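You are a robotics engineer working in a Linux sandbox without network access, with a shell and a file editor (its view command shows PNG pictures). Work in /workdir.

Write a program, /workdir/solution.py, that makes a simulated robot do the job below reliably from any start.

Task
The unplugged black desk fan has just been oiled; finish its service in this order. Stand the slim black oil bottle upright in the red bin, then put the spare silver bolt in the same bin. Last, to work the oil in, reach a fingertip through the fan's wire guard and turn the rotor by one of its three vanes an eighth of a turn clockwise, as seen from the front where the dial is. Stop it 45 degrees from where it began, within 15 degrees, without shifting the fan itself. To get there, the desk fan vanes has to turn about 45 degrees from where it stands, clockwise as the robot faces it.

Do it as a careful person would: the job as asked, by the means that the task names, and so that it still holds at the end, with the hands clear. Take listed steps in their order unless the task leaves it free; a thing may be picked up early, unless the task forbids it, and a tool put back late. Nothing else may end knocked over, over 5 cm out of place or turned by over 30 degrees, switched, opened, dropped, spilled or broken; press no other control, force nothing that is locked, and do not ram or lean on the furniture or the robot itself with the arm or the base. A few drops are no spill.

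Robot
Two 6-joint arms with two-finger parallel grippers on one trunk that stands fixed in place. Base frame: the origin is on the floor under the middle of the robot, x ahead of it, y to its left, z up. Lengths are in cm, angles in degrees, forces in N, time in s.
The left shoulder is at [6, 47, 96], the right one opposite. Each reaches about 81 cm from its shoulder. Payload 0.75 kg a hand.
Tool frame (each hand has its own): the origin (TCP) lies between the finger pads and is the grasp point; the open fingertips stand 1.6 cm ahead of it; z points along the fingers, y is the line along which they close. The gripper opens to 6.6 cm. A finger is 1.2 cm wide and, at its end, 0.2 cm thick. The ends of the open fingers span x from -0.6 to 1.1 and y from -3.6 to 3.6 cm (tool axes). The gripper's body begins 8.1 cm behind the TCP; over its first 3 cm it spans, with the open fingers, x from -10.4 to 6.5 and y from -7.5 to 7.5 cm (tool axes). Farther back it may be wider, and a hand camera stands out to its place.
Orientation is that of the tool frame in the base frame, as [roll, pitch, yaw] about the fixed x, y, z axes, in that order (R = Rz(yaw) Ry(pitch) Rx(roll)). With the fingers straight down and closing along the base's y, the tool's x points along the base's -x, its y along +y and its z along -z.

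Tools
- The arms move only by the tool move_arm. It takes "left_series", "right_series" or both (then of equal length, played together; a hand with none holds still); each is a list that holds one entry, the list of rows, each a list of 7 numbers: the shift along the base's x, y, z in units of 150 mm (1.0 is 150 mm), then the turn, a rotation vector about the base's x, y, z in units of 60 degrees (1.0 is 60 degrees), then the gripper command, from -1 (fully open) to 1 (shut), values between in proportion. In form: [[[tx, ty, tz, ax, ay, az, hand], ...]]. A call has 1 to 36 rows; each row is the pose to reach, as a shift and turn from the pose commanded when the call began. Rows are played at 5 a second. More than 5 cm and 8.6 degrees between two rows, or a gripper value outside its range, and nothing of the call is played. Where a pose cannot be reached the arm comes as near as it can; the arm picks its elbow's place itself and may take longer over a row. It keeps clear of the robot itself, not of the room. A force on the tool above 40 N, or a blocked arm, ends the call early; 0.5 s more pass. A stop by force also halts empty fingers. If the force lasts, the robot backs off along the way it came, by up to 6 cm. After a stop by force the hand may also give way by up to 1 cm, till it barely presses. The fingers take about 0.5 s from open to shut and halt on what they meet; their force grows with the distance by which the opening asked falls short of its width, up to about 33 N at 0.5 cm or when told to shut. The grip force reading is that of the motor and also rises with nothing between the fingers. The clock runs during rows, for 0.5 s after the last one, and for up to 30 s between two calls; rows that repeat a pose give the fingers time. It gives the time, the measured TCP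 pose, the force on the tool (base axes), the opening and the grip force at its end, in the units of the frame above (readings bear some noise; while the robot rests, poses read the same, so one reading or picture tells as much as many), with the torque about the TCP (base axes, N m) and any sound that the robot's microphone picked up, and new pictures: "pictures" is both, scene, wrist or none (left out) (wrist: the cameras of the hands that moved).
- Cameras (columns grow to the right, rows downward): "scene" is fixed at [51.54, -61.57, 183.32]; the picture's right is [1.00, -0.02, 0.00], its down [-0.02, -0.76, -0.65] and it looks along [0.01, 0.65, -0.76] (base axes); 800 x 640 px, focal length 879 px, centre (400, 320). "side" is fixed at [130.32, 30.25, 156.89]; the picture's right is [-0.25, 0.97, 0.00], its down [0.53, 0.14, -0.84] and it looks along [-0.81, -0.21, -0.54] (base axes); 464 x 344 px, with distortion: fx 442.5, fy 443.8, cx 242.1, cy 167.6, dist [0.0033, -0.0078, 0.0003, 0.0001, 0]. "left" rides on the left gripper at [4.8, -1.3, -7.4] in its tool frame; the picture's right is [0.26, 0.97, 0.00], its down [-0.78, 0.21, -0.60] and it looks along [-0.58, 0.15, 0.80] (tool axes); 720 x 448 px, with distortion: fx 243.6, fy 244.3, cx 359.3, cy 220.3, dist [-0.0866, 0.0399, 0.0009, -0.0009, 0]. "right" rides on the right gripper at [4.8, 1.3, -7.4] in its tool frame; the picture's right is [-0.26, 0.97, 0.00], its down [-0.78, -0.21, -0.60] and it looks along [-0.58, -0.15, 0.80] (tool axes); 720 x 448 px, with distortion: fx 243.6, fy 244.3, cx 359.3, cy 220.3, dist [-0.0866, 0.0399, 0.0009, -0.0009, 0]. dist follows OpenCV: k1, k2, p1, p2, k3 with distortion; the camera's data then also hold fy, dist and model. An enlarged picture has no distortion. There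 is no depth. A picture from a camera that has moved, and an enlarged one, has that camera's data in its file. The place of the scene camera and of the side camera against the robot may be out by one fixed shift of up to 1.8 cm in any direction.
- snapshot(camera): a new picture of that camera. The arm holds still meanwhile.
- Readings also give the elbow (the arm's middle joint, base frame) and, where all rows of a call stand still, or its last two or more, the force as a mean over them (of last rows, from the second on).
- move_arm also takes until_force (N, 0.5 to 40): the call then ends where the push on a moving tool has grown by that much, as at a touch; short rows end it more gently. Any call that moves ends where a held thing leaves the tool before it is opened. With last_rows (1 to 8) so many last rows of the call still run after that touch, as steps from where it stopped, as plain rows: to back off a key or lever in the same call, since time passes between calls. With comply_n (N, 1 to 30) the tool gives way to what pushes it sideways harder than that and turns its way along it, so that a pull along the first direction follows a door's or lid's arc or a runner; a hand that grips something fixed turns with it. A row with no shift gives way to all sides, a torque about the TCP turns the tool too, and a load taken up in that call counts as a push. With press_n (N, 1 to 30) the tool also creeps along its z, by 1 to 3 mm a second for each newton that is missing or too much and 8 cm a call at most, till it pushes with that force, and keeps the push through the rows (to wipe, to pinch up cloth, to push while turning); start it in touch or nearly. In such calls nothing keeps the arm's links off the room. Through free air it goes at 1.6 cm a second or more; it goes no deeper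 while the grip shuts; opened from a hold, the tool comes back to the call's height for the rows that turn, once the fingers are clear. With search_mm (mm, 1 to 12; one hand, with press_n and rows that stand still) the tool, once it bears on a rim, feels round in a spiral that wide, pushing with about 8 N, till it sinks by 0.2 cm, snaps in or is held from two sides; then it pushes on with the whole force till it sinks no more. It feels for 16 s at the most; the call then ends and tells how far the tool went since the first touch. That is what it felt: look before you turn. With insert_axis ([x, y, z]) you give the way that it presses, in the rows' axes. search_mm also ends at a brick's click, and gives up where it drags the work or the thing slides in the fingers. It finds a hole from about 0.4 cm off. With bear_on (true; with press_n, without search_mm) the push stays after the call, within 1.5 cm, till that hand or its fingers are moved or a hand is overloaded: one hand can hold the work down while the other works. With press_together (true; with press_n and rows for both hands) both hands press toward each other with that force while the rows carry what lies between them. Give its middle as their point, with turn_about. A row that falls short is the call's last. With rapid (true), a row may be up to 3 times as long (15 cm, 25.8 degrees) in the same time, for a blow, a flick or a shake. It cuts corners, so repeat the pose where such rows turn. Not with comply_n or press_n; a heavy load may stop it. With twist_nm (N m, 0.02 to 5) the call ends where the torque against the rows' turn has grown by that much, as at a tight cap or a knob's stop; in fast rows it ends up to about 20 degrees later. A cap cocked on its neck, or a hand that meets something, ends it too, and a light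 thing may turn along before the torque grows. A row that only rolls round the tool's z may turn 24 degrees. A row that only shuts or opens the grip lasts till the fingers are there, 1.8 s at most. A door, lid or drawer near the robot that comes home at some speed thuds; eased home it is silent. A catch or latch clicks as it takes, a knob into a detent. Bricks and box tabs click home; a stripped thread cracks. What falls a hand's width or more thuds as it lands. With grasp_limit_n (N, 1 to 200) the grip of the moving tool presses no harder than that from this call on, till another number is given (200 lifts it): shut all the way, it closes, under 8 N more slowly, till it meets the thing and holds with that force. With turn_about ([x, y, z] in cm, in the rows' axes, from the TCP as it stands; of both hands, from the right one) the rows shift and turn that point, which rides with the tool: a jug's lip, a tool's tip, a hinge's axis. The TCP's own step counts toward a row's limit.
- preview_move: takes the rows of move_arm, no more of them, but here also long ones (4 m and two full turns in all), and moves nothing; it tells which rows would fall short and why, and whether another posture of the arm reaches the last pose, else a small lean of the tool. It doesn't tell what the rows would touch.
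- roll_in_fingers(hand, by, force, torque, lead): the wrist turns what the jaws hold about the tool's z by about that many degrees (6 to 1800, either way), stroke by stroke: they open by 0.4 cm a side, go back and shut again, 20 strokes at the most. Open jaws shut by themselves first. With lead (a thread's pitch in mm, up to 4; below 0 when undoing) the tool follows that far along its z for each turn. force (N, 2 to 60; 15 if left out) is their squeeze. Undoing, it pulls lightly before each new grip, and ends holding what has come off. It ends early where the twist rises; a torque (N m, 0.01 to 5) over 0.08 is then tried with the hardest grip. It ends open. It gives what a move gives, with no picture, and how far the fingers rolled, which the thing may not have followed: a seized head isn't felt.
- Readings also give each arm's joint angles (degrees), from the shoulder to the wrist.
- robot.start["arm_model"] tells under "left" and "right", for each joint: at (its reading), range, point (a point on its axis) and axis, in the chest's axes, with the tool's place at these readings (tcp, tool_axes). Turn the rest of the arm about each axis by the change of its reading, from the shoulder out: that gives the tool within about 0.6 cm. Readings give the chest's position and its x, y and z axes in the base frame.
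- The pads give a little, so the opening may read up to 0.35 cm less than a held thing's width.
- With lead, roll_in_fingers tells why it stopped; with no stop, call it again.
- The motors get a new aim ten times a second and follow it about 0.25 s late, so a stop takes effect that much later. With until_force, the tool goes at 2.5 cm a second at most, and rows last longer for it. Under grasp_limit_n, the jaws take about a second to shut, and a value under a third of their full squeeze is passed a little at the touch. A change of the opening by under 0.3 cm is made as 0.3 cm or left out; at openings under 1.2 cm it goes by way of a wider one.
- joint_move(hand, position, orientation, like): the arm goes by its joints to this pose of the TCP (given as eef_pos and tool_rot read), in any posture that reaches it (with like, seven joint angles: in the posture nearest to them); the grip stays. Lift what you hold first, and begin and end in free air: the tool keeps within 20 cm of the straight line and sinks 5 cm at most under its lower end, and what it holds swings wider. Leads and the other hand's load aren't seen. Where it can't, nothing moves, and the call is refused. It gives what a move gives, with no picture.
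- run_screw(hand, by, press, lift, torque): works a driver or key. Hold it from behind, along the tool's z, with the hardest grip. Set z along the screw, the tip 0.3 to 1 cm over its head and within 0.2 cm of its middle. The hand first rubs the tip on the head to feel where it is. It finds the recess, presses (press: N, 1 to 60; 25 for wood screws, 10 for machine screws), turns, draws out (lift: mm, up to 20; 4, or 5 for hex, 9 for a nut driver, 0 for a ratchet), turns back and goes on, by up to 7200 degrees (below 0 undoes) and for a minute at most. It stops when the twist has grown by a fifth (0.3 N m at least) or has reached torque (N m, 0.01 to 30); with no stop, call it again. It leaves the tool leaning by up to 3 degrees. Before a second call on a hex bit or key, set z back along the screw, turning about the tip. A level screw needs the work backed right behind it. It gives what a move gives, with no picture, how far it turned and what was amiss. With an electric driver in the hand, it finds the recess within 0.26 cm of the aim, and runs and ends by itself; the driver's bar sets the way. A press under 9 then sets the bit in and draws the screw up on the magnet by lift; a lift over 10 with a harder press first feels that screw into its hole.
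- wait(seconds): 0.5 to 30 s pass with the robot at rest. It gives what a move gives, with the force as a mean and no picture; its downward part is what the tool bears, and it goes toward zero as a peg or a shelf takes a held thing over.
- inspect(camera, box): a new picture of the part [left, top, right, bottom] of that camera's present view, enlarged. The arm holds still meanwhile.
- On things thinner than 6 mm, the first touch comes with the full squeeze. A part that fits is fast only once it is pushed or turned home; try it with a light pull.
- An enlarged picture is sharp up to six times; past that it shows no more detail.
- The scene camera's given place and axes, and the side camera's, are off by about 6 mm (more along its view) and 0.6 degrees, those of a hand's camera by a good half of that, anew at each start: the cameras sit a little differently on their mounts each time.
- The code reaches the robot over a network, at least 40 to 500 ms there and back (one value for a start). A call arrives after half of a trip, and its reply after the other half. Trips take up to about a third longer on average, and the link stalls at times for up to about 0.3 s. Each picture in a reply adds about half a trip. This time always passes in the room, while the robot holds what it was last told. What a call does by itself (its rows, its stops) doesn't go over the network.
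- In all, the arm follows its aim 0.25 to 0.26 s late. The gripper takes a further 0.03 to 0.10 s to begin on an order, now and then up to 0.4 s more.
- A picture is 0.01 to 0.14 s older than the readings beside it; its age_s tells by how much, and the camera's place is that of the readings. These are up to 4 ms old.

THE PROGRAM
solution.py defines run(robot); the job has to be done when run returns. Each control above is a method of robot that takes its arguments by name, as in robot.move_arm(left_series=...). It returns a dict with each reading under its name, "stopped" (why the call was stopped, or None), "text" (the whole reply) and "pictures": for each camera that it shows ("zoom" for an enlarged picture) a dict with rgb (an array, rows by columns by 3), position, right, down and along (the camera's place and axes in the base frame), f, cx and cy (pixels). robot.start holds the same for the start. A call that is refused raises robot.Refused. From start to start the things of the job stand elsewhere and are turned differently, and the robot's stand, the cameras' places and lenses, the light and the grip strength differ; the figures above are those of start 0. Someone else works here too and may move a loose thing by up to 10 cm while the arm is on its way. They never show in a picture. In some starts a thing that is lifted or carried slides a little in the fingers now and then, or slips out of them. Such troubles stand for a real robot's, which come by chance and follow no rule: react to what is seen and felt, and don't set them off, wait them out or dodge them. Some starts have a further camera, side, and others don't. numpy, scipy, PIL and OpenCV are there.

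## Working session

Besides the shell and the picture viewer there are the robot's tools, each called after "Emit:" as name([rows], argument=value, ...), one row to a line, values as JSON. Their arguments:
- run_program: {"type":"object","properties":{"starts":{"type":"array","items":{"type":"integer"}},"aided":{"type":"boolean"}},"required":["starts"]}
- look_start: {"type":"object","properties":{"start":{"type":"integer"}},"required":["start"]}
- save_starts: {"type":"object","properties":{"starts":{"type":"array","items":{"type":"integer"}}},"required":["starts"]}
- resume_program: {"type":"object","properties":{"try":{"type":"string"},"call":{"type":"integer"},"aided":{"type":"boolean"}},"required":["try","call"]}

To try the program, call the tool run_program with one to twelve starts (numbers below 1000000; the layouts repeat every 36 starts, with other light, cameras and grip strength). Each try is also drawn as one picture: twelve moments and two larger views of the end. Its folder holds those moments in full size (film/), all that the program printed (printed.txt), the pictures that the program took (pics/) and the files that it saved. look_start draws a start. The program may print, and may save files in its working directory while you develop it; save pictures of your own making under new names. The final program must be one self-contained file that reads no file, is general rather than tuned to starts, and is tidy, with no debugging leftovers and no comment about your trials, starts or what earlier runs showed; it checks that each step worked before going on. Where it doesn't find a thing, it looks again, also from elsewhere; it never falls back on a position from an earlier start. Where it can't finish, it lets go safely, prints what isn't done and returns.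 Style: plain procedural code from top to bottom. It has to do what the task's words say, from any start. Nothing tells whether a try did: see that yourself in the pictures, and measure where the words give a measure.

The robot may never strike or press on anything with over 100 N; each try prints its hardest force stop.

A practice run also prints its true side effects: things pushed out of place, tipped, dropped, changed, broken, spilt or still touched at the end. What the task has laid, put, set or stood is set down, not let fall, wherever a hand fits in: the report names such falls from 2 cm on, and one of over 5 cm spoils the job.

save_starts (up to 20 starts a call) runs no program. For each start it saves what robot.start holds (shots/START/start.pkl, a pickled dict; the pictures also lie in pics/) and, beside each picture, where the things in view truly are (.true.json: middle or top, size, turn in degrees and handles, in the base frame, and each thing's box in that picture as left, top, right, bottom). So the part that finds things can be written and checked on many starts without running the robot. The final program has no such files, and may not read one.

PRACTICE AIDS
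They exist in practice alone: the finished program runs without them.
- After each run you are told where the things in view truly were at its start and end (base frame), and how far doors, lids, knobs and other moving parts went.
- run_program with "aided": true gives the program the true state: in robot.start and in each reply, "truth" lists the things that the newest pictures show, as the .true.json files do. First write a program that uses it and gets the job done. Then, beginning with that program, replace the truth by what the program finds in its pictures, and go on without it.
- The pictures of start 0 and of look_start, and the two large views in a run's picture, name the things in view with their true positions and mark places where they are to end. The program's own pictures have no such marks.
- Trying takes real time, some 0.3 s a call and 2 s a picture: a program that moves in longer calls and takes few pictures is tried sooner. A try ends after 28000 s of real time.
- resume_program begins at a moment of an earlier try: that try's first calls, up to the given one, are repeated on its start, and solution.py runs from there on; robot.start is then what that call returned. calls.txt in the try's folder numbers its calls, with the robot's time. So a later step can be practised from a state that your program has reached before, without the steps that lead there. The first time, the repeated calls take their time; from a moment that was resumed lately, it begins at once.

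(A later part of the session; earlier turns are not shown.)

```bash
cd /workdir; cat src/a_geom.py src/b_arm.py src/f_plan.py
```

```text
"""Finish the service of the desk fan: bottle into the bin, bolt into the bin, rotor turned by 45 degrees.

Lengths are in cm and angles in degrees. A pose is a pair (position, rotation matrix).
"""
import cv2
import numpy as np
from scipy.interpolate import RegularGridInterpolator
from scipy.optimize import least_squares
from scipy.spatial.transform import Rotation

X, Y, Z = np.eye(3)
OPEN = 6.6


class Trouble(Exception):
    """A step cannot be finished."""


# ---------------------------------------------------------------- geometry

def norm(v):
    return np.linalg.norm(v, axis=-1)


def unit(v):
    v = np.asarray(v, float)
    return v / norm(v)[..., None]


def sind(a):
    return np.sin(np.radians(a))


def cosd(a):
    return np.cos(np.radians(a))


def angle(y, x):
    return np.degrees(np.arctan2(y, x))


def wrap(a, period=360):
    return (a + period / 2) % period - period / 2


def turn(vector):
    """Rotation matrices of rotation vectors."""
    vector = np.asarray(vector, float)
    return Rotation.from_rotvec(vector.reshape(-1, 3), degrees=True).as_matrix().reshape(*vector.shape, 3)


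def about(axis, a):
    return turn(np.multiply.outer(a, axis))


def turn_vector(R):
    return Rotation.from_matrix(R).as_rotvec(degrees=True)


def heading(a):
    return np.stack([cosd(a), sind(a), 0 * np.asarray(a)], -1)


def segment(a, b, count):
    """Points along a straight edge, and its direction at each."""
    a, b = np.array(a, float), np.array(b, float)
    return a + (np.arange(count)[:, None] + 0.5) / count * (b - a), np.tile(unit(b - a), (count, 1))


def joined(parts):
    return [np.concatenate(column) for column in zip(*parts)]


def placed(points, p, R):
    """Points of a thing's own frame at one or many poses."""
    return points @ np.swapaxes(R, -1, -2) + p[..., None, :]


def raised(pose, up):
    return pose[0] + np.multiply.outer(up, Z), pose[1]


def search(cost, middle, span, count, rounds=40, keep=100, promise=None):
    """Sets of parameters within 'span' of 'middle', the cheapest first, and their costs (differential evolution).
    With a quick measure of 'promise', it begins from the best of ten times as many guesses."""
    random = np.random.default_rng(0)
    low, high = np.subtract(middle, span), np.add(middle, span)
    x = random.uniform(low, high, (10 * count if promise else count, len(low)))
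    if promise:
        x = x[np.argsort(-np.concatenate([promise(x[k:k + 10000]) for k in range(0, len(x), 10000)]))[:count]]
    x[0] = middle
    costs = np.concatenate([cost(x[k:k + 1000]) for k in range(0, count, 1000)])
    for _ in range(rounds):
        order = np.argsort(costs)[:keep]
        x, costs = x[order], costs[order]
        leader, a, b = (x[random.integers(top, size=len(x))] for top in (15, len(x), len(x)))
        trial = np.clip(x + random.uniform(0.3, 0.9, (len(x), 1)) * (leader - x + a - b), low, high)
        trial_costs = cost(trial)
        better = trial_costs < costs
        x[better], costs[better] = trial[better], trial_costs[better]
    return x[np.argsort(costs)], np.sort(costs)


# ---------------------------------------------------------------- arms

def make_arm(start, hand):
    """An arm's dimensions and its state. 'offset' and 'shift' make the readings of its joints and of its place true;
    'lag' is how far each joint rests from its aim after rising and after falling."""
    model = start["arm_model"][hand]
    point = np.array(model["point"])
    upper = point[3] - point[1]
    sign = np.sign(model["axis"][0][2])
    signs = np.array([sign, 1, 1, sign, 1, sign])
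    arm = dict(hand=hand, shoulder=point[1] + start["chest position"], upper=norm(upper),
               fore=norm(point[5] - point[3]), tool=norm(model["tcp"] - point[5]),
               crank=angle(np.hypot(*upper[:2]) * np.sign(upper[0]), upper[2]) - model["at"][1],
               limits=np.sort(np.delete(model["range"], 2, 0) * signs[:, None]).T,
               offset=np.zeros(6), shift=np.zeros(3),
               lag=np.array([[-0.16, 0, 0.2, -0.2, 0.05, -0.22], [0.16, 2.3, 1.25, 0.2, 0.55, 0.22]]),
               way=np.zeros(6), opening=start[hand + "_width"])
    take_reading(arm, start)
    arm["aim"] = arm["q"]
    return arm


def take_reading(arm, reply):
    keys = "_eef_pos", "_tool_rot", "_joint angles", "_width"
    p, rotation, joints, arm["width"] = (reply[arm["hand"] + key] for key in keys)
    R = Rotation.from_euler("xyz", rotation, degrees=True).as_matrix()
    arm["q"] = inverse(arm, p + arm["shift"], R, 1 if joints[5] > 0 else -1) + arm["offset"]
    arm["pose"] = linkage(arm, arm["q"])[2:]


def linkage(arm, q):
    """Elbow, wrist, tool point and tool rotation at joint angles q."""
    waist = about(Z, q[..., 0])
    fore = waist @ about(Y, q[..., 1] + q[..., 2])
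    elbow = arm["shoulder"] + arm["upper"] * (waist @ about(Y, q[..., 1] + arm["crank"]))[..., 2]
    wrist = elbow + arm["fore"] * fore[..., 2]
    R = fore @ about(Z, q[..., 3]) @ about(Y, q[..., 4]) @ about(Z, q[..., 5])
    return elbow, wrist, wrist + arm["tool"] * R[..., 2], R


def inverse(arm, p, R, branch=1):
    """Joint angles for tool poses, elbow up. Beyond reach the elbow comes out bent the wrong way."""
    d = p - arm["tool"] * R[..., 2] - arm["shoulder"]
    a, b = arm["upper"], arm["fore"]
    short = ((a + b) ** 2 - norm(d) ** 2) / (2 * a * b)
    bend = np.sign(short) * np.degrees(np.arccos(np.maximum(1 - np.abs(short), -1)))
    waist = angle(d[..., 1], d[..., 0])
    lean = angle(norm(d[..., :2]), d[..., 2]) - angle(b * sind(bend), a + b * cosd(bend))
    W = np.swapaxes(about(Z, waist) @ about(Y, lean + bend), -1, -2) @ R
    return np.stack([waist, lean - arm["crank"], bend + arm["crank"],
                     angle(branch * W[..., 1, 2], branch * W[..., 0, 2]),
                     branch * np.degrees(np.arccos(np.clip(W[..., 2, 2], -1, 1))),
                     angle(branch * W[..., 2, 1], -branch * W[..., 2, 0])], -1)


def joint_margin(arm, q):
    """Degrees left to the joint limits, to a straight elbow and to a straight wrist."""
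    q = q - arm["offset"]
    to_limit = np.minimum(q - arm["limits"][0], arm["limits"][1] - q).min(-1) - 4
    return np.minimum(to_limit, np.minimum(q[..., 2] - arm["crank"] - 26, q[..., 4] - 10))


def grip_command(arm):
    return float(np.clip(1 - 2 * arm["opening"] / OPEN, -1, 1))


def play(robot, arm, path, opening=None, hold=0, learn=0.7, ease=False):
    """Run through a list of joint angles, aiming past each joint's dead band so that the tool gets there."""
    hand, before = arm["hand"], arm["q"]
    arm["opening"] = arm["opening"] if opening is None else opening
    aims, way, last = [arm["aim"]], np.zeros(6), arm["q"]
    lag = arm["lag"].mean(0) if ease else arm["q"] - arm["aim"]
    for q in path:
        moves = np.abs(q - last) > 0.04
        way = np.where(moves, np.sign(q - last), way)
        lag = np.where(way > 0, arm["lag"][0], np.where(way < 0, arm["lag"][1], lag))
        last = np.where(moves, q, last)
        _, _, p, R = linkage(arm, np.array([aims[-1], last - lag]))
        count = int(max(norm(p[1] - p[0]) / 4, norm(turn_vector(R[1] @ R[0].T)) / 7.5)) + 1
        aims += list(np.linspace(aims[-1], last - lag, count + 1)[1:])
    aims += [aims[-1]] * hold
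    for first in range(0, len(aims) - 1, 36):
        _, _, p, R = linkage(arm, np.array(aims[first:first + 37]) - arm["offset"])
        grip = np.full(len(p) - 1, grip_command(arm))
        rows = np.column_stack([(p[1:] - p[0]) / 15, turn_vector(R[1:] @ R[0].T) / 60, grip])
        reply = robot.move_arm(**{hand + "_series": [rows.tolist()]})
        take_reading(arm, reply)
        if reply["stopped"] or "out of reach" in reply["text"]:
            arm["aim"], arm["way"] = arm["q"] - arm["lag"].mean(0), np.zeros(6)
            return False
    arm["aim"] = aims[-1]
    miss = np.clip(arm["q"] - last, -1.5, 1.5) * np.abs(way)
    reversed_nearby = (way * arm["way"] < 0) & (np.abs(arm["q"] - before).max() < 6)
    arm["lag"] += learn * miss * [(way > 0) | ~reversed_nearby, (way < 0) | ~reversed_nearby]
    arm["lag"][1] = np.maximum(arm["lag"][1], arm["lag"][0] + 0.1)
    arm["way"] = np.where(way != 0, way, arm["way"])
    return True


def straight(arm, start, goal, step):
    """Joint angles along the straight way between two tool poses."""
    shift, swing = goal[0] - start[0], turn_vector(goal[1] @ start[1].T)
    count = int(max(norm(shift) / step, norm(swing) / (2.5 * step))) + 1
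    share = np.arange(1, count + 1)[:, None] / count
    return inverse(arm, start[0] + share * shift, turn(share * swing) @ start[1])


def move(robot, arm, goal, step=2.0, **options):
    """Go straight to a tool pose. Friction alone can cause a stop by force, so the move is taken up once more."""
    return any(play(robot, arm, straight(arm, arm["pose"], goal, step), **options) for _ in range(2))


# ---------------------------------------------------------------- planning
# 'world' holds the pose of each thing that has been found. A 'hold' is a thing's middle and axis in the tool frame,
# and a 'load' is the name of a held thing with its hold.

RODS = {"bottle": dict(radius=1.75, half=5.2, grip=(0.3, 0, 0.2), along=(0.2, 0.5), opening=(5.2, 6.6), slope=50,
                       widths=(2.7, 3.9), slide=2, rise=0, looks=(14, 6), near=0.04, easy=1.0, above=9.5, gap=0),
        "bolt": dict(radius=0.85, half=2.2, grip=(0.32, 0, 0.85), along=(-0.3, 0.9), opening=(2.4, 3.4), slope=24,
                     widths=(0.5, 2.1), slide=0, rise=3, looks=(10, 4.5), near=0.15, easy=1.6, above=8.5, gap=3.6)}
AIMS = [(30, 50), (0, 50), (0, 180)]  # Middles and spans of the tool's two leans and of its spin.
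LONGEST_FALL = 4.5
STANDING = 6.5
BLOCKED = 10
FOOT_TO_RIM = np.array([-3.6, 0, 26.5])
CART = np.array([48, 30, 97.5])  # Beyond this corner, to the left and below, may stand the cart at the table's end.
OTHER_HAND = {"left": (35, -20, 121), "right": (36, 20, 124)}  # Where it rests while this one works.

# Balls (x, y, z, radius) that fill a finger, counted from its pad, and the rest of the hand.
FINGER_BALLS = np.array([(0.3, 0.2, 1.1, 0.5), (-0.35, 0.65, -0.5, 0.55), (0.7, 0.65, -0.5, 0.55),
                         (-0.8, 1.2, -2.5, 0.9), (0.8, 1.2, -2.5, 0.9), (-1.3, 1.8, -5, 1.3), (0.3, 1.8, -5, 1.3),
                         (2, 1.8, -5, 1.3), (0, 2, -7.5, 2.2), (0, 1.9, -10, 2.5)])
HAND_BALLS = np.array([(0, 0, -11, 4), (0, 0, -15, 3.6), (0, 0, -20, 3.6), (-5, 0, -12, 2), (-8.6, 0, -11.3, 3),
                       (5, 0, -8.3, 1.9)])


def hand_balls(opening):
    finger = FINGER_BALLS + [0, opening / 2, 0, 0]
    return np.r_[finger, finger * [1, -1, 1, 1], HAND_BALLS]


def box_distance(a, b):
    return np.hypot(np.maximum(a, 0), np.maximum(b, 0)) + np.minimum(np.maximum(a, b), 0)


def distance(name, pose, points):
    """How far points are from a thing; the foot stands for the whole fan."""
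    x, y, z = np.moveaxis((points - pose[0]) @ pose[1], -1, 0)
    if name == "bin":
        wall = box_distance(np.abs(x) - BIN[0] + 0.15, np.abs(y) - BIN[1] + 0.15)
        return box_distance(np.abs(wall) - 0.15, z - BIN[2])
    if name == "foot":
        guard = box_distance(np.abs(x - FOOT_TO_RIM[0]) - 1.5, np.hypot(y, z - FOOT_TO_RIM[2]) - 10.5) - 3
        columns = [box_distance(np.hypot(x - at, y) - r, z - height)
                   for at, r, height in ((0, 10.3, 1.5), (-6.3, 3.5, 5.7), (6, 7, 34))]
        return np.min([guard] + columns, 0)
    return np.sqrt(x * x + y * y + np.maximum(np.abs(z) - RODS[name]["half"], 0) ** 2) - RODS[name]["radius"]


def tight(room):
    """Falls from 1 toward 0 as room grows, and is BLOCKED or more where next to none is left."""
    return np.where(room > 0.2, np.exp(-np.abs(room)), BLOCKED + 20 * (0.2 - room))


def strain(arm, world, q, opening, load=None, landing=False, care=1):
    """How near the arm, and its load, come to limits and things; more 'care' asks for more room."""
    elbow, wrist, p, R = linkage(arm, q)
    balls = hand_balls(opening)
    forearm = wrist[..., None, :] + np.c_[[0.2, 0.4, 0.65]] * (elbow - wrist)[..., None, :]
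    centres = [placed(balls[:, :3], p, R), forearm]
    radii, may_land = np.r_[balls[:, 3], 3.6, 3.6, 3], np.r_[balls[:, 2] > -1, 0, 0, 0]
    if load:
        rod, (middle, axis) = RODS[load["name"]], load["hold"]
        core = middle[..., None, :] + np.c_[np.linspace(-1, 1, 5)] * rod["half"] * axis[..., None, :]
        centres.append(placed(core, p, R))
        radii, may_land = np.r_[radii, [rod["radius"]] * 5], np.r_[may_land, [1] * 5]
    centres = np.concatenate(centres, -2)
    total = tight(joint_margin(arm, q) / 9)
    total += tight((centres[..., 2] - radii - TABLE + 4 * landing * may_land).min(-1) / 0.8 / care)
    total += tight((norm(centres - OTHER_HAND[arm["hand"]]) - 11 - radii).min(-1) / 0.7 / care)
    total += tight((norm(np.maximum((CART - centres) * [1, 1, -1], 0)) - radii).min(-1) / 0.7 / care)
    for name, weight, scale in (("foot", 1, 1.3), ("bin", 1, 0.8), ("bottle", 2, 1), ("bolt", 1, 0.7)):
        if name in world:
            total += weight * tight((distance(name, world[name], centres) - radii).min(-1) / scale / care)
    return total


def without(world, name):
    return {key: value for key, value in world.items() if key != name}


def apply(R, v):
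    return (R @ v[..., None])[..., 0]


def aimed(arm, point, out, side, spin):
    """A tool rotation: leaning from straight down, away from the shoulder and sideways, then spun about the fingers."""
    to_point = point - arm["shoulder"]
    lean = turn(np.stack([side, -out, 0 * out], -1))
    return about(Z, angle(to_point[..., 1], to_point[..., 0])) @ lean @ about(Y, 180) @ about(Z, spin)


def taking(arm, name, middle, axis, along, *aim):
    """The tool pose that closes the fingers squarely on a thing, 'along' from its middle, and the hold that gives."""
    R = aimed(arm, middle, *aim)
    closing = unit(np.cross(R[..., 2], axis) + 1e-9)
    closing = closing * np.where((closing * R[..., 1]).sum(-1, keepdims=True) < 0, -1, 1)
    R = np.stack([np.cross(closing, R[..., 2]), closing, R[..., 2]], -1)
    held_axis = apply(np.swapaxes(R, -1, -2), axis)
    hold = RODS[name]["grip"] - along[..., None] * held_axis, held_axis
    return (middle - apply(R, hold[0]), R), hold


def leaving(arm, world, name, hold, in_bin, u, v, gap, *aim):
    """The tool pose that leaves a thing at (u, v) in the bin or on the table; its middle, axis and fall to rest."""
    p, frame = (world["bin"][0] + 0.3 * Z, world["bin"][1]) if in_bin else (TABLE * Z, np.eye(3))
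    point, up = p + np.stack([u, v, 0 * u], -1) @ frame.T, frame[:, 2]
    R = aimed(arm, point, *aim)
    axis = apply(R, hold[1])
    if name == "bottle":
        R = turn(unit(np.cross(axis, up) + 1e-9) * np.degrees(np.arccos((axis @ up).clip(-1, 1)))[..., None]) @ R
        axis, rest, fall = 0 * axis + up, STANDING, 0 * gap
    else:
        rest, fall = RODS[name]["radius"], gap + 2.3 * np.abs(axis @ up)
    middle = point + (rest + fall)[..., None] * up
    return (middle - apply(R, hold[0]), R), middle, axis, fall


def backed(name, pose, far):
    """A tool pose on the way to or from a thing: along the fingers for the bottle, steeply for the bolt."""
    return pose[0] + np.expand_dims(far, -1) * unit(RODS[name]["rise"] * Z - pose[1][..., 2]), pose[1]


def station_cost(arm, world, name, pose, hold, takes, gap=0):
    """How tight it is to take a thing or leave it at a tool pose, and to come and go with it and without."""
    R, rod = pose[1], RODS[name]
    empty = inverse(arm, *backed(name, pose, np.c_[[0, 2.5, 5, 8, 12]]))
    laden = inverse(arm, *raised(pose, np.c_[[0, 0.27, 0.6, 1]] * (rod["above"] - gap)))
    cost = np.r_[strain(arm, world, empty, rod["opening"][takes], landing=True),
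                 strain(arm, world, laden, rod["widths"][1], dict(name=name, hold=hold), landing=True)].max(0)
    if takes:
        slope = np.degrees(np.arccos(-R[..., 2, 2].clip(-1, 1)))
        cost += 2.5 * R[..., 2, 1] ** 2 + 0.1 * (slope / rod["slope"]) ** 3
        cost += tight((0.95 - np.abs(hold[1][:, 2])) / 0.03) + BLOCKED * (hold[1][:, 2] > 0.3) * (name == "bottle")
    return cost


def swing_cost(arm, name, hold, first, last):
    """How far the joints have to go between two postures, and how far the bottle would tip on that way."""
    R = linkage(arm, first + np.reshape([0.25, 0.5, 0.75], (3, 1, 1)) * (last - first))[3]
    tipping = 1 - apply(R, hold[1])[..., 2].mean(0)
    return 0.2 * (np.abs(last - first).max(-1) / 180) ** 2 + 3 * tipping * (name == "bottle")


def leaving_cost(arm, world, name, pose, hold, gap, fall):
    falling = 0.1 * gap + 0.25 * fall ** 2 + tight(4 * (LONGEST_FALL - fall))
    return station_cost(arm, world, name, pose, hold, False, gap) + falling


def spots_in_bin(name):
    """Middles and spans of u, v and the gap."""
    return [(0, 4.2), (0, 6.4), (RODS[name]["gap"] / 2,) * 2]


def hindrance(arms, world, name):
    """A function of the bottle's spot in the bin: by how much it makes it harder to leave the bolt there afterwards."""
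    if name != "bottle":
        return None
    arm, hold, others = arms["left"], (np.array(RODS["bolt"]["grip"]), X), without(without(world, name), "bolt")

    def cost(x):
        pose, _, _, fall = leaving(arm, world, "bolt", hold, True, *x.T)
        return leaving_cost(arm, others, "bolt", pose, hold, x[:, 2], fall)

    x, costs = search(cost, *np.array(spots_in_bin("bolt") + AIMS).T, 20000, 6, 300)
    balls = hand_balls(RODS["bolt"]["opening"][0])
    centres = placed(balls[:, :3], *leaving(arm, world, "bolt", hold, True, *x.T)[0])
    grid = [np.linspace(-span, span, 17) for _, span in spots_in_bin(name)[:2]]
    spots = placed(np.stack(np.meshgrid(*grid, STANDING, indexing="ij"), -1), *world["bin"])
    room = (distance(name, (spots[..., None, :], np.eye(3)), centres) - balls[:, 3]).min(-1)
    extra = (costs + 2 * tight(room / 1.2)).min(-1)
    return RegularGridInterpolator(grid, np.minimum(extra - extra.min(), 3))


def plan_carry(arm, world, name, partner=None, hold=None, hinders=None):
    """Choose a hold, unless one is given, and a spot: in the bin, or on the table for the partner arm to take over."""
    others, rod = without(world, name), RODS[name]
    spots = [(TABLE_FRONT + 8, 5), (0, 15), (0, 0)] if partner else spots_in_bin(name)
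    middle, span = np.array([rod["along"]] + AIMS + spots + AIMS + [rod["along"]] + AIMS).T

    def carry(x):
        taken, held = arm["pose"], hold
        if hold is None:
            taken, held = taking(arm, name, world[name][0], world[name][1][:, 2], *x.T[:4])
        return taken, held, *leaving(arm, world, name, held, partner is None, *x.T[4:10])

    def cost(x):
        taken, held, pose, place, axis, fall = carry(x)
        total = leaving_cost(arm, others, name, pose, held, x[:, 6], fall)
        total += swing_cost(arm, name, held, inverse(arm, *taken), inverse(arm, *pose))
        if hold is None:
            total += station_cost(arm, others, name, taken, held, True) + 0.02 * (x[:, 0] - rod["along"][0]) ** 2
            total += 0.05 * rod["slide"] * x[:, 0]
        if partner:
            if name == "bolt":
                place, axis = place - fall[:, None] * Z, unit(axis * [1, 1, 0] + 1e-9)
            total += station_cost(partner, others, name, *taking(partner, name, place, axis, *x.T[10:]), True)
            total += 0.5 * tight((place[:, 0] - TABLE_FRONT - 2.5) / 1.5) + 0.15 * fall ** 2
        elif hinders:
            total += hinders(x[:, 4:6])
        return total

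    (x, *_), costs = search(cost, middle, span, 4000, 100, 250)
    _, _, pose, place, axis, fall = carry(x)
    R = np.eye(3) if name == "bottle" else about(Z, angle(axis[1], axis[0])) @ LYING
    return dict(name=name, arm=arm, partner=partner, cost=costs[0], grip=x[:4], spot=pose, gap=x[6], fall=fall,
                rest=on_table(name, (place, R)))


def roomy(arm, world, q, load):
    """The cost of a place in free air. An empty hand is to stay high. A load is to stay low and over the table,
    with room to slide in the fingers, and the bottle upright."""
    opening = max(arm["width"], arm["opening"])
    p, R = linkage(arm, q)[2:]
    if load is None:
        return strain(arm, world, q, opening, care=2.5) + 0.1 * np.maximum(TABLE + 17 - p[..., 2], 0)
    name, (middle, axis) = load["name"], load["hold"]
    cost = strain(arm, world, q, opening, dict(name=name, hold=(middle - RODS[name]["slide"] * axis, axis)), care=2.5)
    middle, axis = p + R @ middle, R @ axis
    cost += 0.2 * np.maximum(TABLE_FRONT + 4 - middle[..., 0], 0) + 0.05 * (middle[..., 2] - TABLE)
    return cost + 2 * (1 - axis[..., 2]) * (name == "bottle")


def plan_way(arm, world, goal, load):
    """Joint angles along a bowed way to the goal."""
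    share = np.linspace(0, 1, 25)[1:, None, None]

    def path(bow):
        return arm["q"] + share * (goal - arm["q"]) + 4 * share * (1 - share) * bow

    def cost(bow):
        return roomy(arm, world, path(bow), load).mean(0) + 1e-4 * (bow ** 2).sum(1)

    span = np.minimum(np.abs(goal - arm["q"]).max(), [25, 30, 30, 40, 40, 40])
    return path(search(cost, np.zeros(6), span, 200, 15)[0][0])[:, 0]
```

```bash
cd /workdir; cat src/c_cam.py src/d_fan.py src/e_things.py
```

```text
# ---------------------------------------------------------------- cameras and edge fitting

AXES = ("right", "down", "along")
BINS = 12


def project(picture, points):
    d = np.asarray(points, float) - picture["position"]
    depth = np.maximum(d @ picture["along"], 0.3)
    x, y = d @ picture["right"] / depth, d @ picture["down"] / depth
    k1, k2, p1, p2, _ = picture.get("dist", np.zeros(5))
    r = np.minimum(x * x + y * y, 4)
    radial = 1 + k1 * r + k2 * r * r
    x, y = x * radial + 2 * p1 * x * y + p2 * (r + 2 * x * x), y * radial + p1 * (r + 2 * y * y) + 2 * p2 * x * y
    return np.stack([picture["f"] * x + picture["cx"], picture.get("fy", picture["f"]) * y + picture["cy"]], -1)


def carried(camera, p, R):
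    """The camera after its frame has been turned by R and shifted by p."""
    return {**camera, "position": R @ camera["position"] + p, **{k: R @ camera[k] for k in AXES}}


def edge_maps(rgb, mask):
    """Edge strength, freed of contrast, in one map for each direction."""
    image = cv2.GaussianBlur(np.sqrt(rgb.astype(np.float32) + 4), (0, 0), 0.7)
    gx, gy = cv2.Sobel(image, -1, 1, 0) / 8, cv2.Sobel(image, -1, 0, 1) / 8
    xx, yy, xy = (gx * gx).mean(2), (gy * gy).mean(2), (gx * gy).mean(2)
    energy = xx + yy + 1e-9
    strength = mask * energy / (cv2.GaussianBlur(energy, (0, 0), 2.5) + 4 * np.percentile(energy, 20) + 0.002)
    return [(strength * (0.5 + 0.5 * ((xx - yy) * cosd(a) + 2 * xy * sind(a)) / energy) ** 6).astype(np.float32)
            for a in np.arange(BINS) * 360 / BINS]


def edge_field(maps, blur):
    around = (2 * int(3 * blur + 4) + 1,) * 2
    field = np.array([cv2.GaussianBlur(m, (0, 0), blur) - 0.6 * cv2.blur(m, around) for m in maps])
    field[:, [0, -1]] = 0
    return field * np.float32(np.hypot(blur, 1))


def edge_response(field, pixels, normals):
    height = field.shape[1]
    layer = np.round(angle(normals[..., 1], normals[..., 0]) * BINS / 180) % BINS
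    u, v = pixels[..., 0] - 0.5, np.clip(pixels[..., 1] - 0.5, 0, height - 1) + layer * height
    return cv2.remap(field.reshape(BINS * height, -1), u.astype(np.float32), v.astype(np.float32), cv2.INTER_LINEAR)


def edge_pixels(picture, points, tangents):
    pixels = project(picture, points)
    along = unit(project(picture, points + 0.01 * tangents) - pixels + 1e-12)
    return pixels, along[..., ::-1] * [-1, 1]


def fit_edges(picture, model, spread, blurs, starts=100, mask=1):
    """Parameters, near zero by 'spread', that lay model(parameters) = (points, tangents, weights) on the edges."""
    spread, size = np.array(spread, float), len(spread)
    trials = np.random.default_rng(0).normal(size=(starts, size))
    trials[0] = best = np.zeros(size)
    maps = edge_maps(picture["rgb"], mask)
    for blur in blurs:
        field = edge_field(maps, blur)
        points, tangents, weights = model(best * spread)
        pixels, normals = edge_pixels(picture, points, tangents)
        slope = np.stack([100 * (project(picture, model((best + 0.01 * e) * spread)[0]) - pixels)
                          for e in np.eye(size)], -1)
        across = np.einsum("pk,pkn->pn", normals, slope)
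        products = (across[:, :, None] * across[:, None]).reshape(len(points), -1)
        prior = weights.sum() / 300
        for _ in range(10):
            places = pixels + ((trials - best) @ slope.reshape(-1, size).T).reshape(len(trials), -1, 2)
            here, ahead, behind = [weights * edge_response(field, places + k * normals, normals)
                                   for k in (0, 0.5, -0.5)]
            curvature = ((np.maximum(here, 0) + 0.03 * weights) @ products).reshape(-1, size, size) / (blur * blur + 1)
            pull = (ahead - behind) @ across - prior * trials
            trials = trials + np.linalg.solve(curvature + prior * np.eye(size), pull[..., None])[..., 0]
        scores = here.sum(1) - 0.5 * prior * (trials ** 2).sum(1)
        trials = trials[np.argsort(-scores)[:max(3, len(trials) // 3)]]
        best = trials[0]
    return best * spread, scores.max() / weights.sum()


# ---------------------------------------------------------------- hand cameras

FINGER_EDGES = [((0.86, 0, 1.62), (-0.11, 0, 1.6), 12), ((0.86, 0.18, 1.62), (1.72, 2.08, -2.7), 30),
                ((-0.11, -0.02, 1.6), (-2.4, 0.62, -4.68), 30), ((0.24, 0.17, -0.13), (-1.69, 0.7, -5.52), 15),
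                ((-1.69, 0.7, -5.52), (0.29, 0.73, -5.51), 10), ((0.24, 0.17, -0.13), (0.82, 0.49, -3.2), 10)]
FINGER_HULLS = [[(1, -0.2, 1.8), (-0.3, -0.2, 1.8), (1, 0.3, 1.8), (-2.8, 0.4, -5.5), (2.1, 2.7, -3.7),
                 (2.1, 0.5, -3.7), (-2, 3, -5.5)],
                [(2.1, 2.7, -3.7), (2.1, 0.5, -3.7), (3.3, 0.6, -4.6), (3.3, 3, -4.6), (3.3, 0.6, -6), (2.5, 3, -6),
                 (-2.8, 0.4, -5.5), (-2, 3, -6)]]


def find_mount(arm, picture):
    """Find the hand camera's true place on the tool from the fingers in its picture."""
    p, R = arm["pose"]
    camera = carried(picture, -R.T @ p, R.T)
    points, tangents = joined([segment(*edge) for edge in FINGER_EDGES])
    points = points + Y * arm["width"] / 2
    points, tangents = [np.r_[v, v * [1, -1, 1]] for v in (points, tangents)]
    eye = camera["position"]

    def model(x):
        return (points - eye) @ turn(x[:3]).T + eye + x[3:], tangents, np.ones(len(points))

    x, _ = fit_edges(camera, model, [0.35, 0.35, 0.35, 0.4, 0.3, 0.45], (8, 4, 2, 1))
    back = turn(-x[:3])
    arm["mount"] = {"position": eye - back @ x[3:], **{k: back @ camera[k] for k in AXES}}


def tool_view(arm, picture):
    """A hand camera's picture with its true place on the tool, and a mask of what the fingers leave free."""
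    view = {**picture, **arm["mount"], "free": np.ones(picture["rgb"].shape[:2], np.uint8)}
    for hull in FINGER_HULLS:
        for side in (-1, 1):
            outline = project(view, (hull + Y * arm["width"] / 2) * [1, side, 1])
            cv2.fillConvexPoly(view["free"], cv2.convexHull(outline.astype(np.int32)), 0)
    return view


def take_picture(robot, arm):
    """Let the arm settle and take a picture with its camera, in the tool frame."""
    reply = robot.move_arm(**{arm["hand"] + "_series": [[[0] * 6 + [grip_command(arm)]]]}, pictures="wrist")
    take_reading(arm, reply)
    return tool_view(arm, reply["pictures"][arm["hand"]])


def look(robot, arm):
    view = take_picture(robot, arm)
    return carried(view, *arm["pose"])


# ---------------------------------------------------------------- the fan
# Its frame lies in the middle of the guard's rim, with x along the shaft, away from the dial.
# Angles round the shaft count anticlockwise from the right, as seen from the front.

WIRE_PITCH = 7.5
VANE = 34  # The angle from a vane's middle to its edges.


def outward(a):
    return np.stack([0 * np.asarray(a), -cosd(a), sind(a)], -1)


def guard_edges():
    """Badge, middle ring, rim and wires: points, tangents, facing, weights and half widths."""
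    parts = []
    a = np.arange(0, 360, 2.5)
    for x, r, half, facing, weight in ((-4.38, 3.9, 0, (-1, 0), 1), (-3.76, 8.34, 0, (-1, 0.15), 2),
                                       (0, 13.06, 0.3, (-0.6, 1), 2)):
        parts.append((x * X + r * outward(a), outward(a + 90), unit(facing[0] * X + facing[1] * outward(a)),
                      np.full(len(a), weight), half * (-1) ** np.arange(len(a))))
    wire = [(-4.18, 4.1), (-3.67, 8.39), (-3.49, 9.77), (-3.14, 10.76), (-2.32, 11.72), (-1.46, 12.27), (-0.49, 12.6)]
    a = np.arange(0, 360, WIRE_PITCH)
    for first, second, count in zip(wire, wire[1:], (4, 1, 1, 1, 1, 1)):
        for (x, r), (dx, dr) in zip(*segment(first, second, count)):
            parts.append((x * X + r * outward(a), dx * X + dr * outward(a), dx * outward(a) - dr * X,
                          np.full(len(a), 1.4 if count == 1 else 1), 0 * a))
    return joined(parts)


def fit_guard(view, fan, pivot, spread, blurs, starts):
    """The fan's pose in a picture, from a guess that is right to 'spread' (degrees about the pivot, cm)."""
    points, tangents, facing, weights, half = guard_edges()
    points, tangents = points @ fan[1].T + fan[0], tangents @ fan[1].T
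    to_eye = unit(view["position"] - points)
    weights = weights * np.clip(((facing @ fan[1].T * to_eye).sum(1) + 0.05) / 0.3, 0, 1)
    points = points + half[:, None] * unit(np.cross(tangents, to_eye))
    middle = np.array(view["rgb"].shape[1::-1]) / 2
    in_frame = (np.abs(project(view, points) - middle) < middle + 20).all(1)
    seen = (weights > 0) & in_frame & (to_eye @ view["along"] < -0.3)
    if seen.sum() < 30:
        return fan, 0
    points, tangents, weights = points[seen] - pivot, tangents[seen], weights[seen]

    def model(x):
        return points @ turn(x[:3]).T + pivot + x[3:], tangents @ turn(x[:3]).T, weights

    x, score = fit_edges(view, model, np.repeat(spread, 3), blurs, starts, view.get("free", 1))
    return (turn(x[:3]) @ (fan[0] - pivot) + pivot + x[3:], turn(x[:3]) @ fan[1]), score


def find_guard(view, fan, pivot):
    """The same from a rough guess."""
    fan, _ = fit_guard(view, fan, pivot, (4, 2), (14, 9, 5, 3), 700)
    return fit_guard(view, fan, fan[0], (3, 0.7), (4, 2.5, 1.5, 1), 300)


def vane_angle(view, fan):
    """Where a vane's middle stands, from -60 to 60 degrees, and how much darker the vanes are than their gaps."""
    trials = np.arange(-60, 60.0)
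    side, past, r = np.mgrid[-1:2:2, -7.5:8:1, 6.5:10.6:0.5].reshape(3, -1)
    angles = trials[:, None, None] + np.c_[[0, 120, 240]] + side * (VANE + past)
    points = 1.9 * side[:, None] * X + r[:, None] * outward(angles)
    dark = -np.log(cv2.medianBlur(view["rgb"].mean(2).astype(np.float32), 5) + 15)
    dark[view["free"] == 0] = np.nan
    values = np.ma.masked_invalid(sample(dark, project(view, placed(points, *fan))))
    contrast = (values[..., past < 0].mean(2) - values[..., past > 0].mean(2)).mean(1).filled(0)
    return trials[np.argmax(contrast)], contrast.max()


# ---------------------------------------------------------------- finding the things
# Bottle and bolt have their frames in their middles, with z toward cap and head.
# The frames of the bin and of the fan's foot lie on the table.

TABLE, TABLE_FRONT = 85.0, 48.5
BIN = np.array([5.7, 7.95, 5.9])
BIN_MOUTH = BIN * [(1, -1, 1), (1, 1, 1), (-1, 1, 1), (-1, -1, 1), (1, -1, 0.53), (-1, -1, 0.53)]
BIN_HULL = np.r_[BIN_MOUTH, BIN_MOUTH * (1, 1, 0)]
BOTTLE_HULL = np.concatenate([r * heading(np.arange(0, 360, 45)) + h * Z for h, r in ((-6.7, 2), (3.5, 2), (6.7, 1.1))])
LYING = about(Y, 90)


def turned_outline(profile, spacing):
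    """Edges of a round thing that is seen from its x side: points, and the normals of the two faces at each."""
    parts = []
    for (h0, r0), (h1, r1) in zip(profile, profile[1:]):
        for a in (-90, 90):
            points, _ = segment(r0 * heading(a) + h0 * Z, r1 * heading(a) + h1 * Z, int((h1 - h0) / spacing + 0.5))
            parts.append((points, *(0 * points + heading(a + k) for k in (-45, 45))))
    for (h, r), end in ((profile[0], -Z), (profile[-1], Z)):
        ring = heading(np.arange(0, 360, 360 / (2 * np.ceil(4 * r / spacing + 1))))
        parts.append((r * ring + h * Z, ring, 0 * ring + end))
    return joined(parts)


def bin_outline():
    """The same for the bin, whose last wall is lower."""
    corners = np.array([(1, -1, 0), (1, 1, 0), (-1, 1, 0), (-1, -1, 0)]) * BIN
    faces, parts = np.array([X, Y, -X, -Y]), []
    for k, height in enumerate((BIN[2], BIN[2], BIN[2], 3.15)):
        a, b = corners[k - 4], corners[k - 3]
        edges = (a, b, -Z), (a + height * Z, b + height * Z, Z), (a, a + BIN[2] * Z, faces[k - 1])
        for first, second, other in edges:
            points, _ = segment(first, second, int(norm(second - first) / 1.4))
            parts.append((points, 0 * points + faces[k], 0 * points + other))
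    return joined(parts)


def bolt_outline():
    """The same for the parts of the bolt that shine: the ridge of the shank and the top of the head. Here x is up."""
    edges = [((0.3, 0.36, -2.8), (0.3, 0.36, 2.1), 7, Y), ((0.3, 0, -2.9), (0.3, 0.2, -2.9), 2, -Z),
             ((0.85, 0.5, 2.35), (0.85, 0.5, 2.8), 2, Y), ((0.85, 0, 2.9), (0.85, 0.4, 2.9), 2, Z)]
    parts = []
    for first, second, count, normal in edges:
        points, _ = segment(first, second, count)
        for mirror in (1, 1 - 2 * Y):
            parts.append((points * mirror, *(0 * points + normal * mirror + k * X for k in (-99, 99))))
    return joined(parts)


# For each thing: its outline, the colour inside, the colour that must not be outside, and how far off to probe.
SHAPES = {
    "bottle": (turned_outline([(-6.5, 1.75), (2.5, 1.75), (3.5, 1.55), (4.8, 0.93), (6.5, 0.93)], 0.7),
               "black", "black", (0.12, 0.35, 0.9)),
    "bolt": (bolt_outline(), "silver", "foreign", (0.15, 0.36)),
    "bolt in shade": (bolt_outline(), "silver", "silver", (0.15, 0.36)),
    "bolt in bin": (bolt_outline(), "light", "light", (0.15, 0.36)),
    "bin": (bin_outline(), "red", "red", (0.2, 0.6, 1.6)),
    "foot": (turned_outline([(0, 10.2), (0.8, 10.2)], 2.5), "black", "black", (0.2, 0.7, 2.0))}


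def sample(image, pixels):
    """Values of an image at pixels; not a number outside it."""
    flat = (pixels.reshape(len(pixels), -1, 2) - 0.5).astype(np.float32)
    values = cv2.remap(image, flat, None, cv2.INTER_LINEAR, borderValue=[np.nan] * 4)
    return values.reshape(*pixels.shape[:-1], *image.shape[2:])


def colour_maps(view):
    """How black, red and silver each pixel is, judged against the colour of the table."""
    if "colours" not in view:
        image = cv2.GaussianBlur(view["rgb"].astype(np.float32), (0, 0), 0.7)
        image[view.get("free", 1) == 0] = np.nan
        grid = np.mgrid[TABLE_FRONT:75:0.5, -45:35:0.5, TABLE:TABLE + 1].reshape(3, 1, -1).transpose(1, 2, 0)
        top = sample(image, project(view, grid))[0]
        top = top[top[:, 0] < 1.3 * top[:, 1]]
        bright = top[np.argsort(top[:, 1])][len(top) * 6 // 10:len(top) * 9 // 10]
        r, g, b = np.moveaxis(image / (np.median(bright, 0) if len(bright) else 150), -1, 0).astype(np.float32)
        red = np.clip(((r - g) / (r + g + 0.1) - 0.08) / 0.35, 0, 1)
        black = np.clip((1 - np.sqrt(np.maximum(r, g))) / 0.6, 0, 1) * (1 - 0.7 * red * red)
        silver = np.clip(((r + b) / 2 - g - np.abs(r - b) / 6) / 0.1, 0, 1)
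        silver *= np.clip(3 * g - 1, 0, 1) * np.clip(2 - 2.5 * red, 0, 1)
        view["colours"] = dict(red=red, black=black, silver=silver, light=np.clip(2 * g - 0.6, 0, 1),
                               foreign=np.maximum(np.maximum(silver, red), 2 * black - 0.8))
    return view["colours"]


def outline_score(view, name, p, R):
    """For many poses, by how much the thing's colour is stronger inside its outline than outside, less a threshold."""
    (points, first, second), *colours, depths = SHAPES[name]
    if name != "bin":
        side = unit(np.cross(R[..., 2], Z if "bolt" in name else view["position"] - p) + 1e-9)
        R = np.stack([np.cross(side, R[..., 2]), side, R[..., 2]], -1)
    eye = np.einsum("nk,nkj->nj", view["position"] - p, R)
    rim = (eye @ first.T - (points * first).sum(1)) * (eye @ second.T - (points * second).sum(1)) < 0
    share = rim / rim.sum(1, keepdims=True).clip(1)
    steps = np.multiply.outer(depths, unit(first + second))
    inside, outside = (sample(colour_maps(view)[colour], project(view, placed(probes.reshape(-1, 3), p, R)))
                       for colour, probes in zip(colours, (points - steps, points + steps)))
    contrast = (inside - outside).reshape(len(p), len(depths), -1)
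    seen = (np.isfinite(contrast).mean(1) * share).sum(1)
    return (np.nan_to_num(contrast - 0.2).mean(1) * share).sum(1) - np.maximum(0.4 - seen, 0)


def fit_thing(view, name, pose, span, count):
    """The best pose within 'span' (x and y, z, turn about z, tilt) of a guess, and its score."""
    def poses(x):
        return pose[0] + x[:, :3], turn(x[:, [4, 5, 5]] * [1, 1, 0]) @ about(Z, x[:, 3]) @ pose[1]

    def cost(x):
        return (x / span) ** 2 @ [0.005, 0.005, 0.015, 0.005, 0.015, 0.015] - outline_score(view, name, *poses(x))

    def shine(x):
        core = project(view, placed(np.outer([-2, 0, 2], Z), *poses(x)) + 0.3 * Z)
        return np.nan_to_num(sample(colour_maps(view)[SHAPES[name][1]], core)).sum(1)

    span = np.r_[np.broadcast_to(span[0], 2), span[1:], span[-1]]
    x, costs = search(cost, np.zeros(6), span, count, promise=shine if "bolt" in name else None)
    return tuple(v[0] for v in poses(x[:1])), -costs[0]


def covered(view, points):
    """The pixels inside the outline round some points."""
    hull = np.zeros(view["rgb"].shape[:2], np.uint8)
    return cv2.fillConvexPoly(hull, cv2.convexHull(project(view, points).astype(np.int32)), 1) > 0


def unhidden(view, world, name):
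    """A view less what the bottle and the bin's walls may hide of a thing."""
    hidden = False
    if name != "bottle" and "bottle" in world:
        hidden = covered(view, placed(BOTTLE_HULL, *world["bottle"]))
    if name in RODS and "bin" in world:
        mouth, whole = (covered(view, placed(corners, *world["bin"])) for corners in (BIN_MOUTH, BIN_HULL))
        hidden = hidden | (~mouth & (whole | (name == "bolt")) if in_bin(world, name) else whole & (name == "bolt"))
    return {**view, "colours": {k: np.where(hidden, np.float32("nan"), v) for k, v in colour_maps(view).items()}}


def levelled(name, pose):
    """The pose as it would be at rest on a level table, and how high its origin then lies."""
    R = pose[1]
    if name in RODS and R[2, 2] < 0.7:
        return (pose[0], about(Z, angle(R[1, 2], R[0, 2])) @ LYING), RODS[name]["radius"]
    return (pose[0], about(Z, angle(R[1, 0], R[0, 0]))), STANDING if name == "bottle" else 0


def in_bin(world, name):
    if name not in world or "bin" not in world:
        return False
    return (np.abs((world[name][0] - world["bin"][0]) @ world["bin"][1]) < BIN)[:2].all()


def refit(view, world, name, span, count=800, shaded=False):
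    """Fit a thing again near where it is thought to be, which may be in the hand's shade."""
    shape = name
    if name == "bolt" and (shaded or in_bin(world, name)):
        shape = "bolt in bin" if in_bin(world, name) else "bolt in shade"
    return fit_thing(unhidden(view, world, name), shape, levelled(name, world[name])[0], span, count)
```

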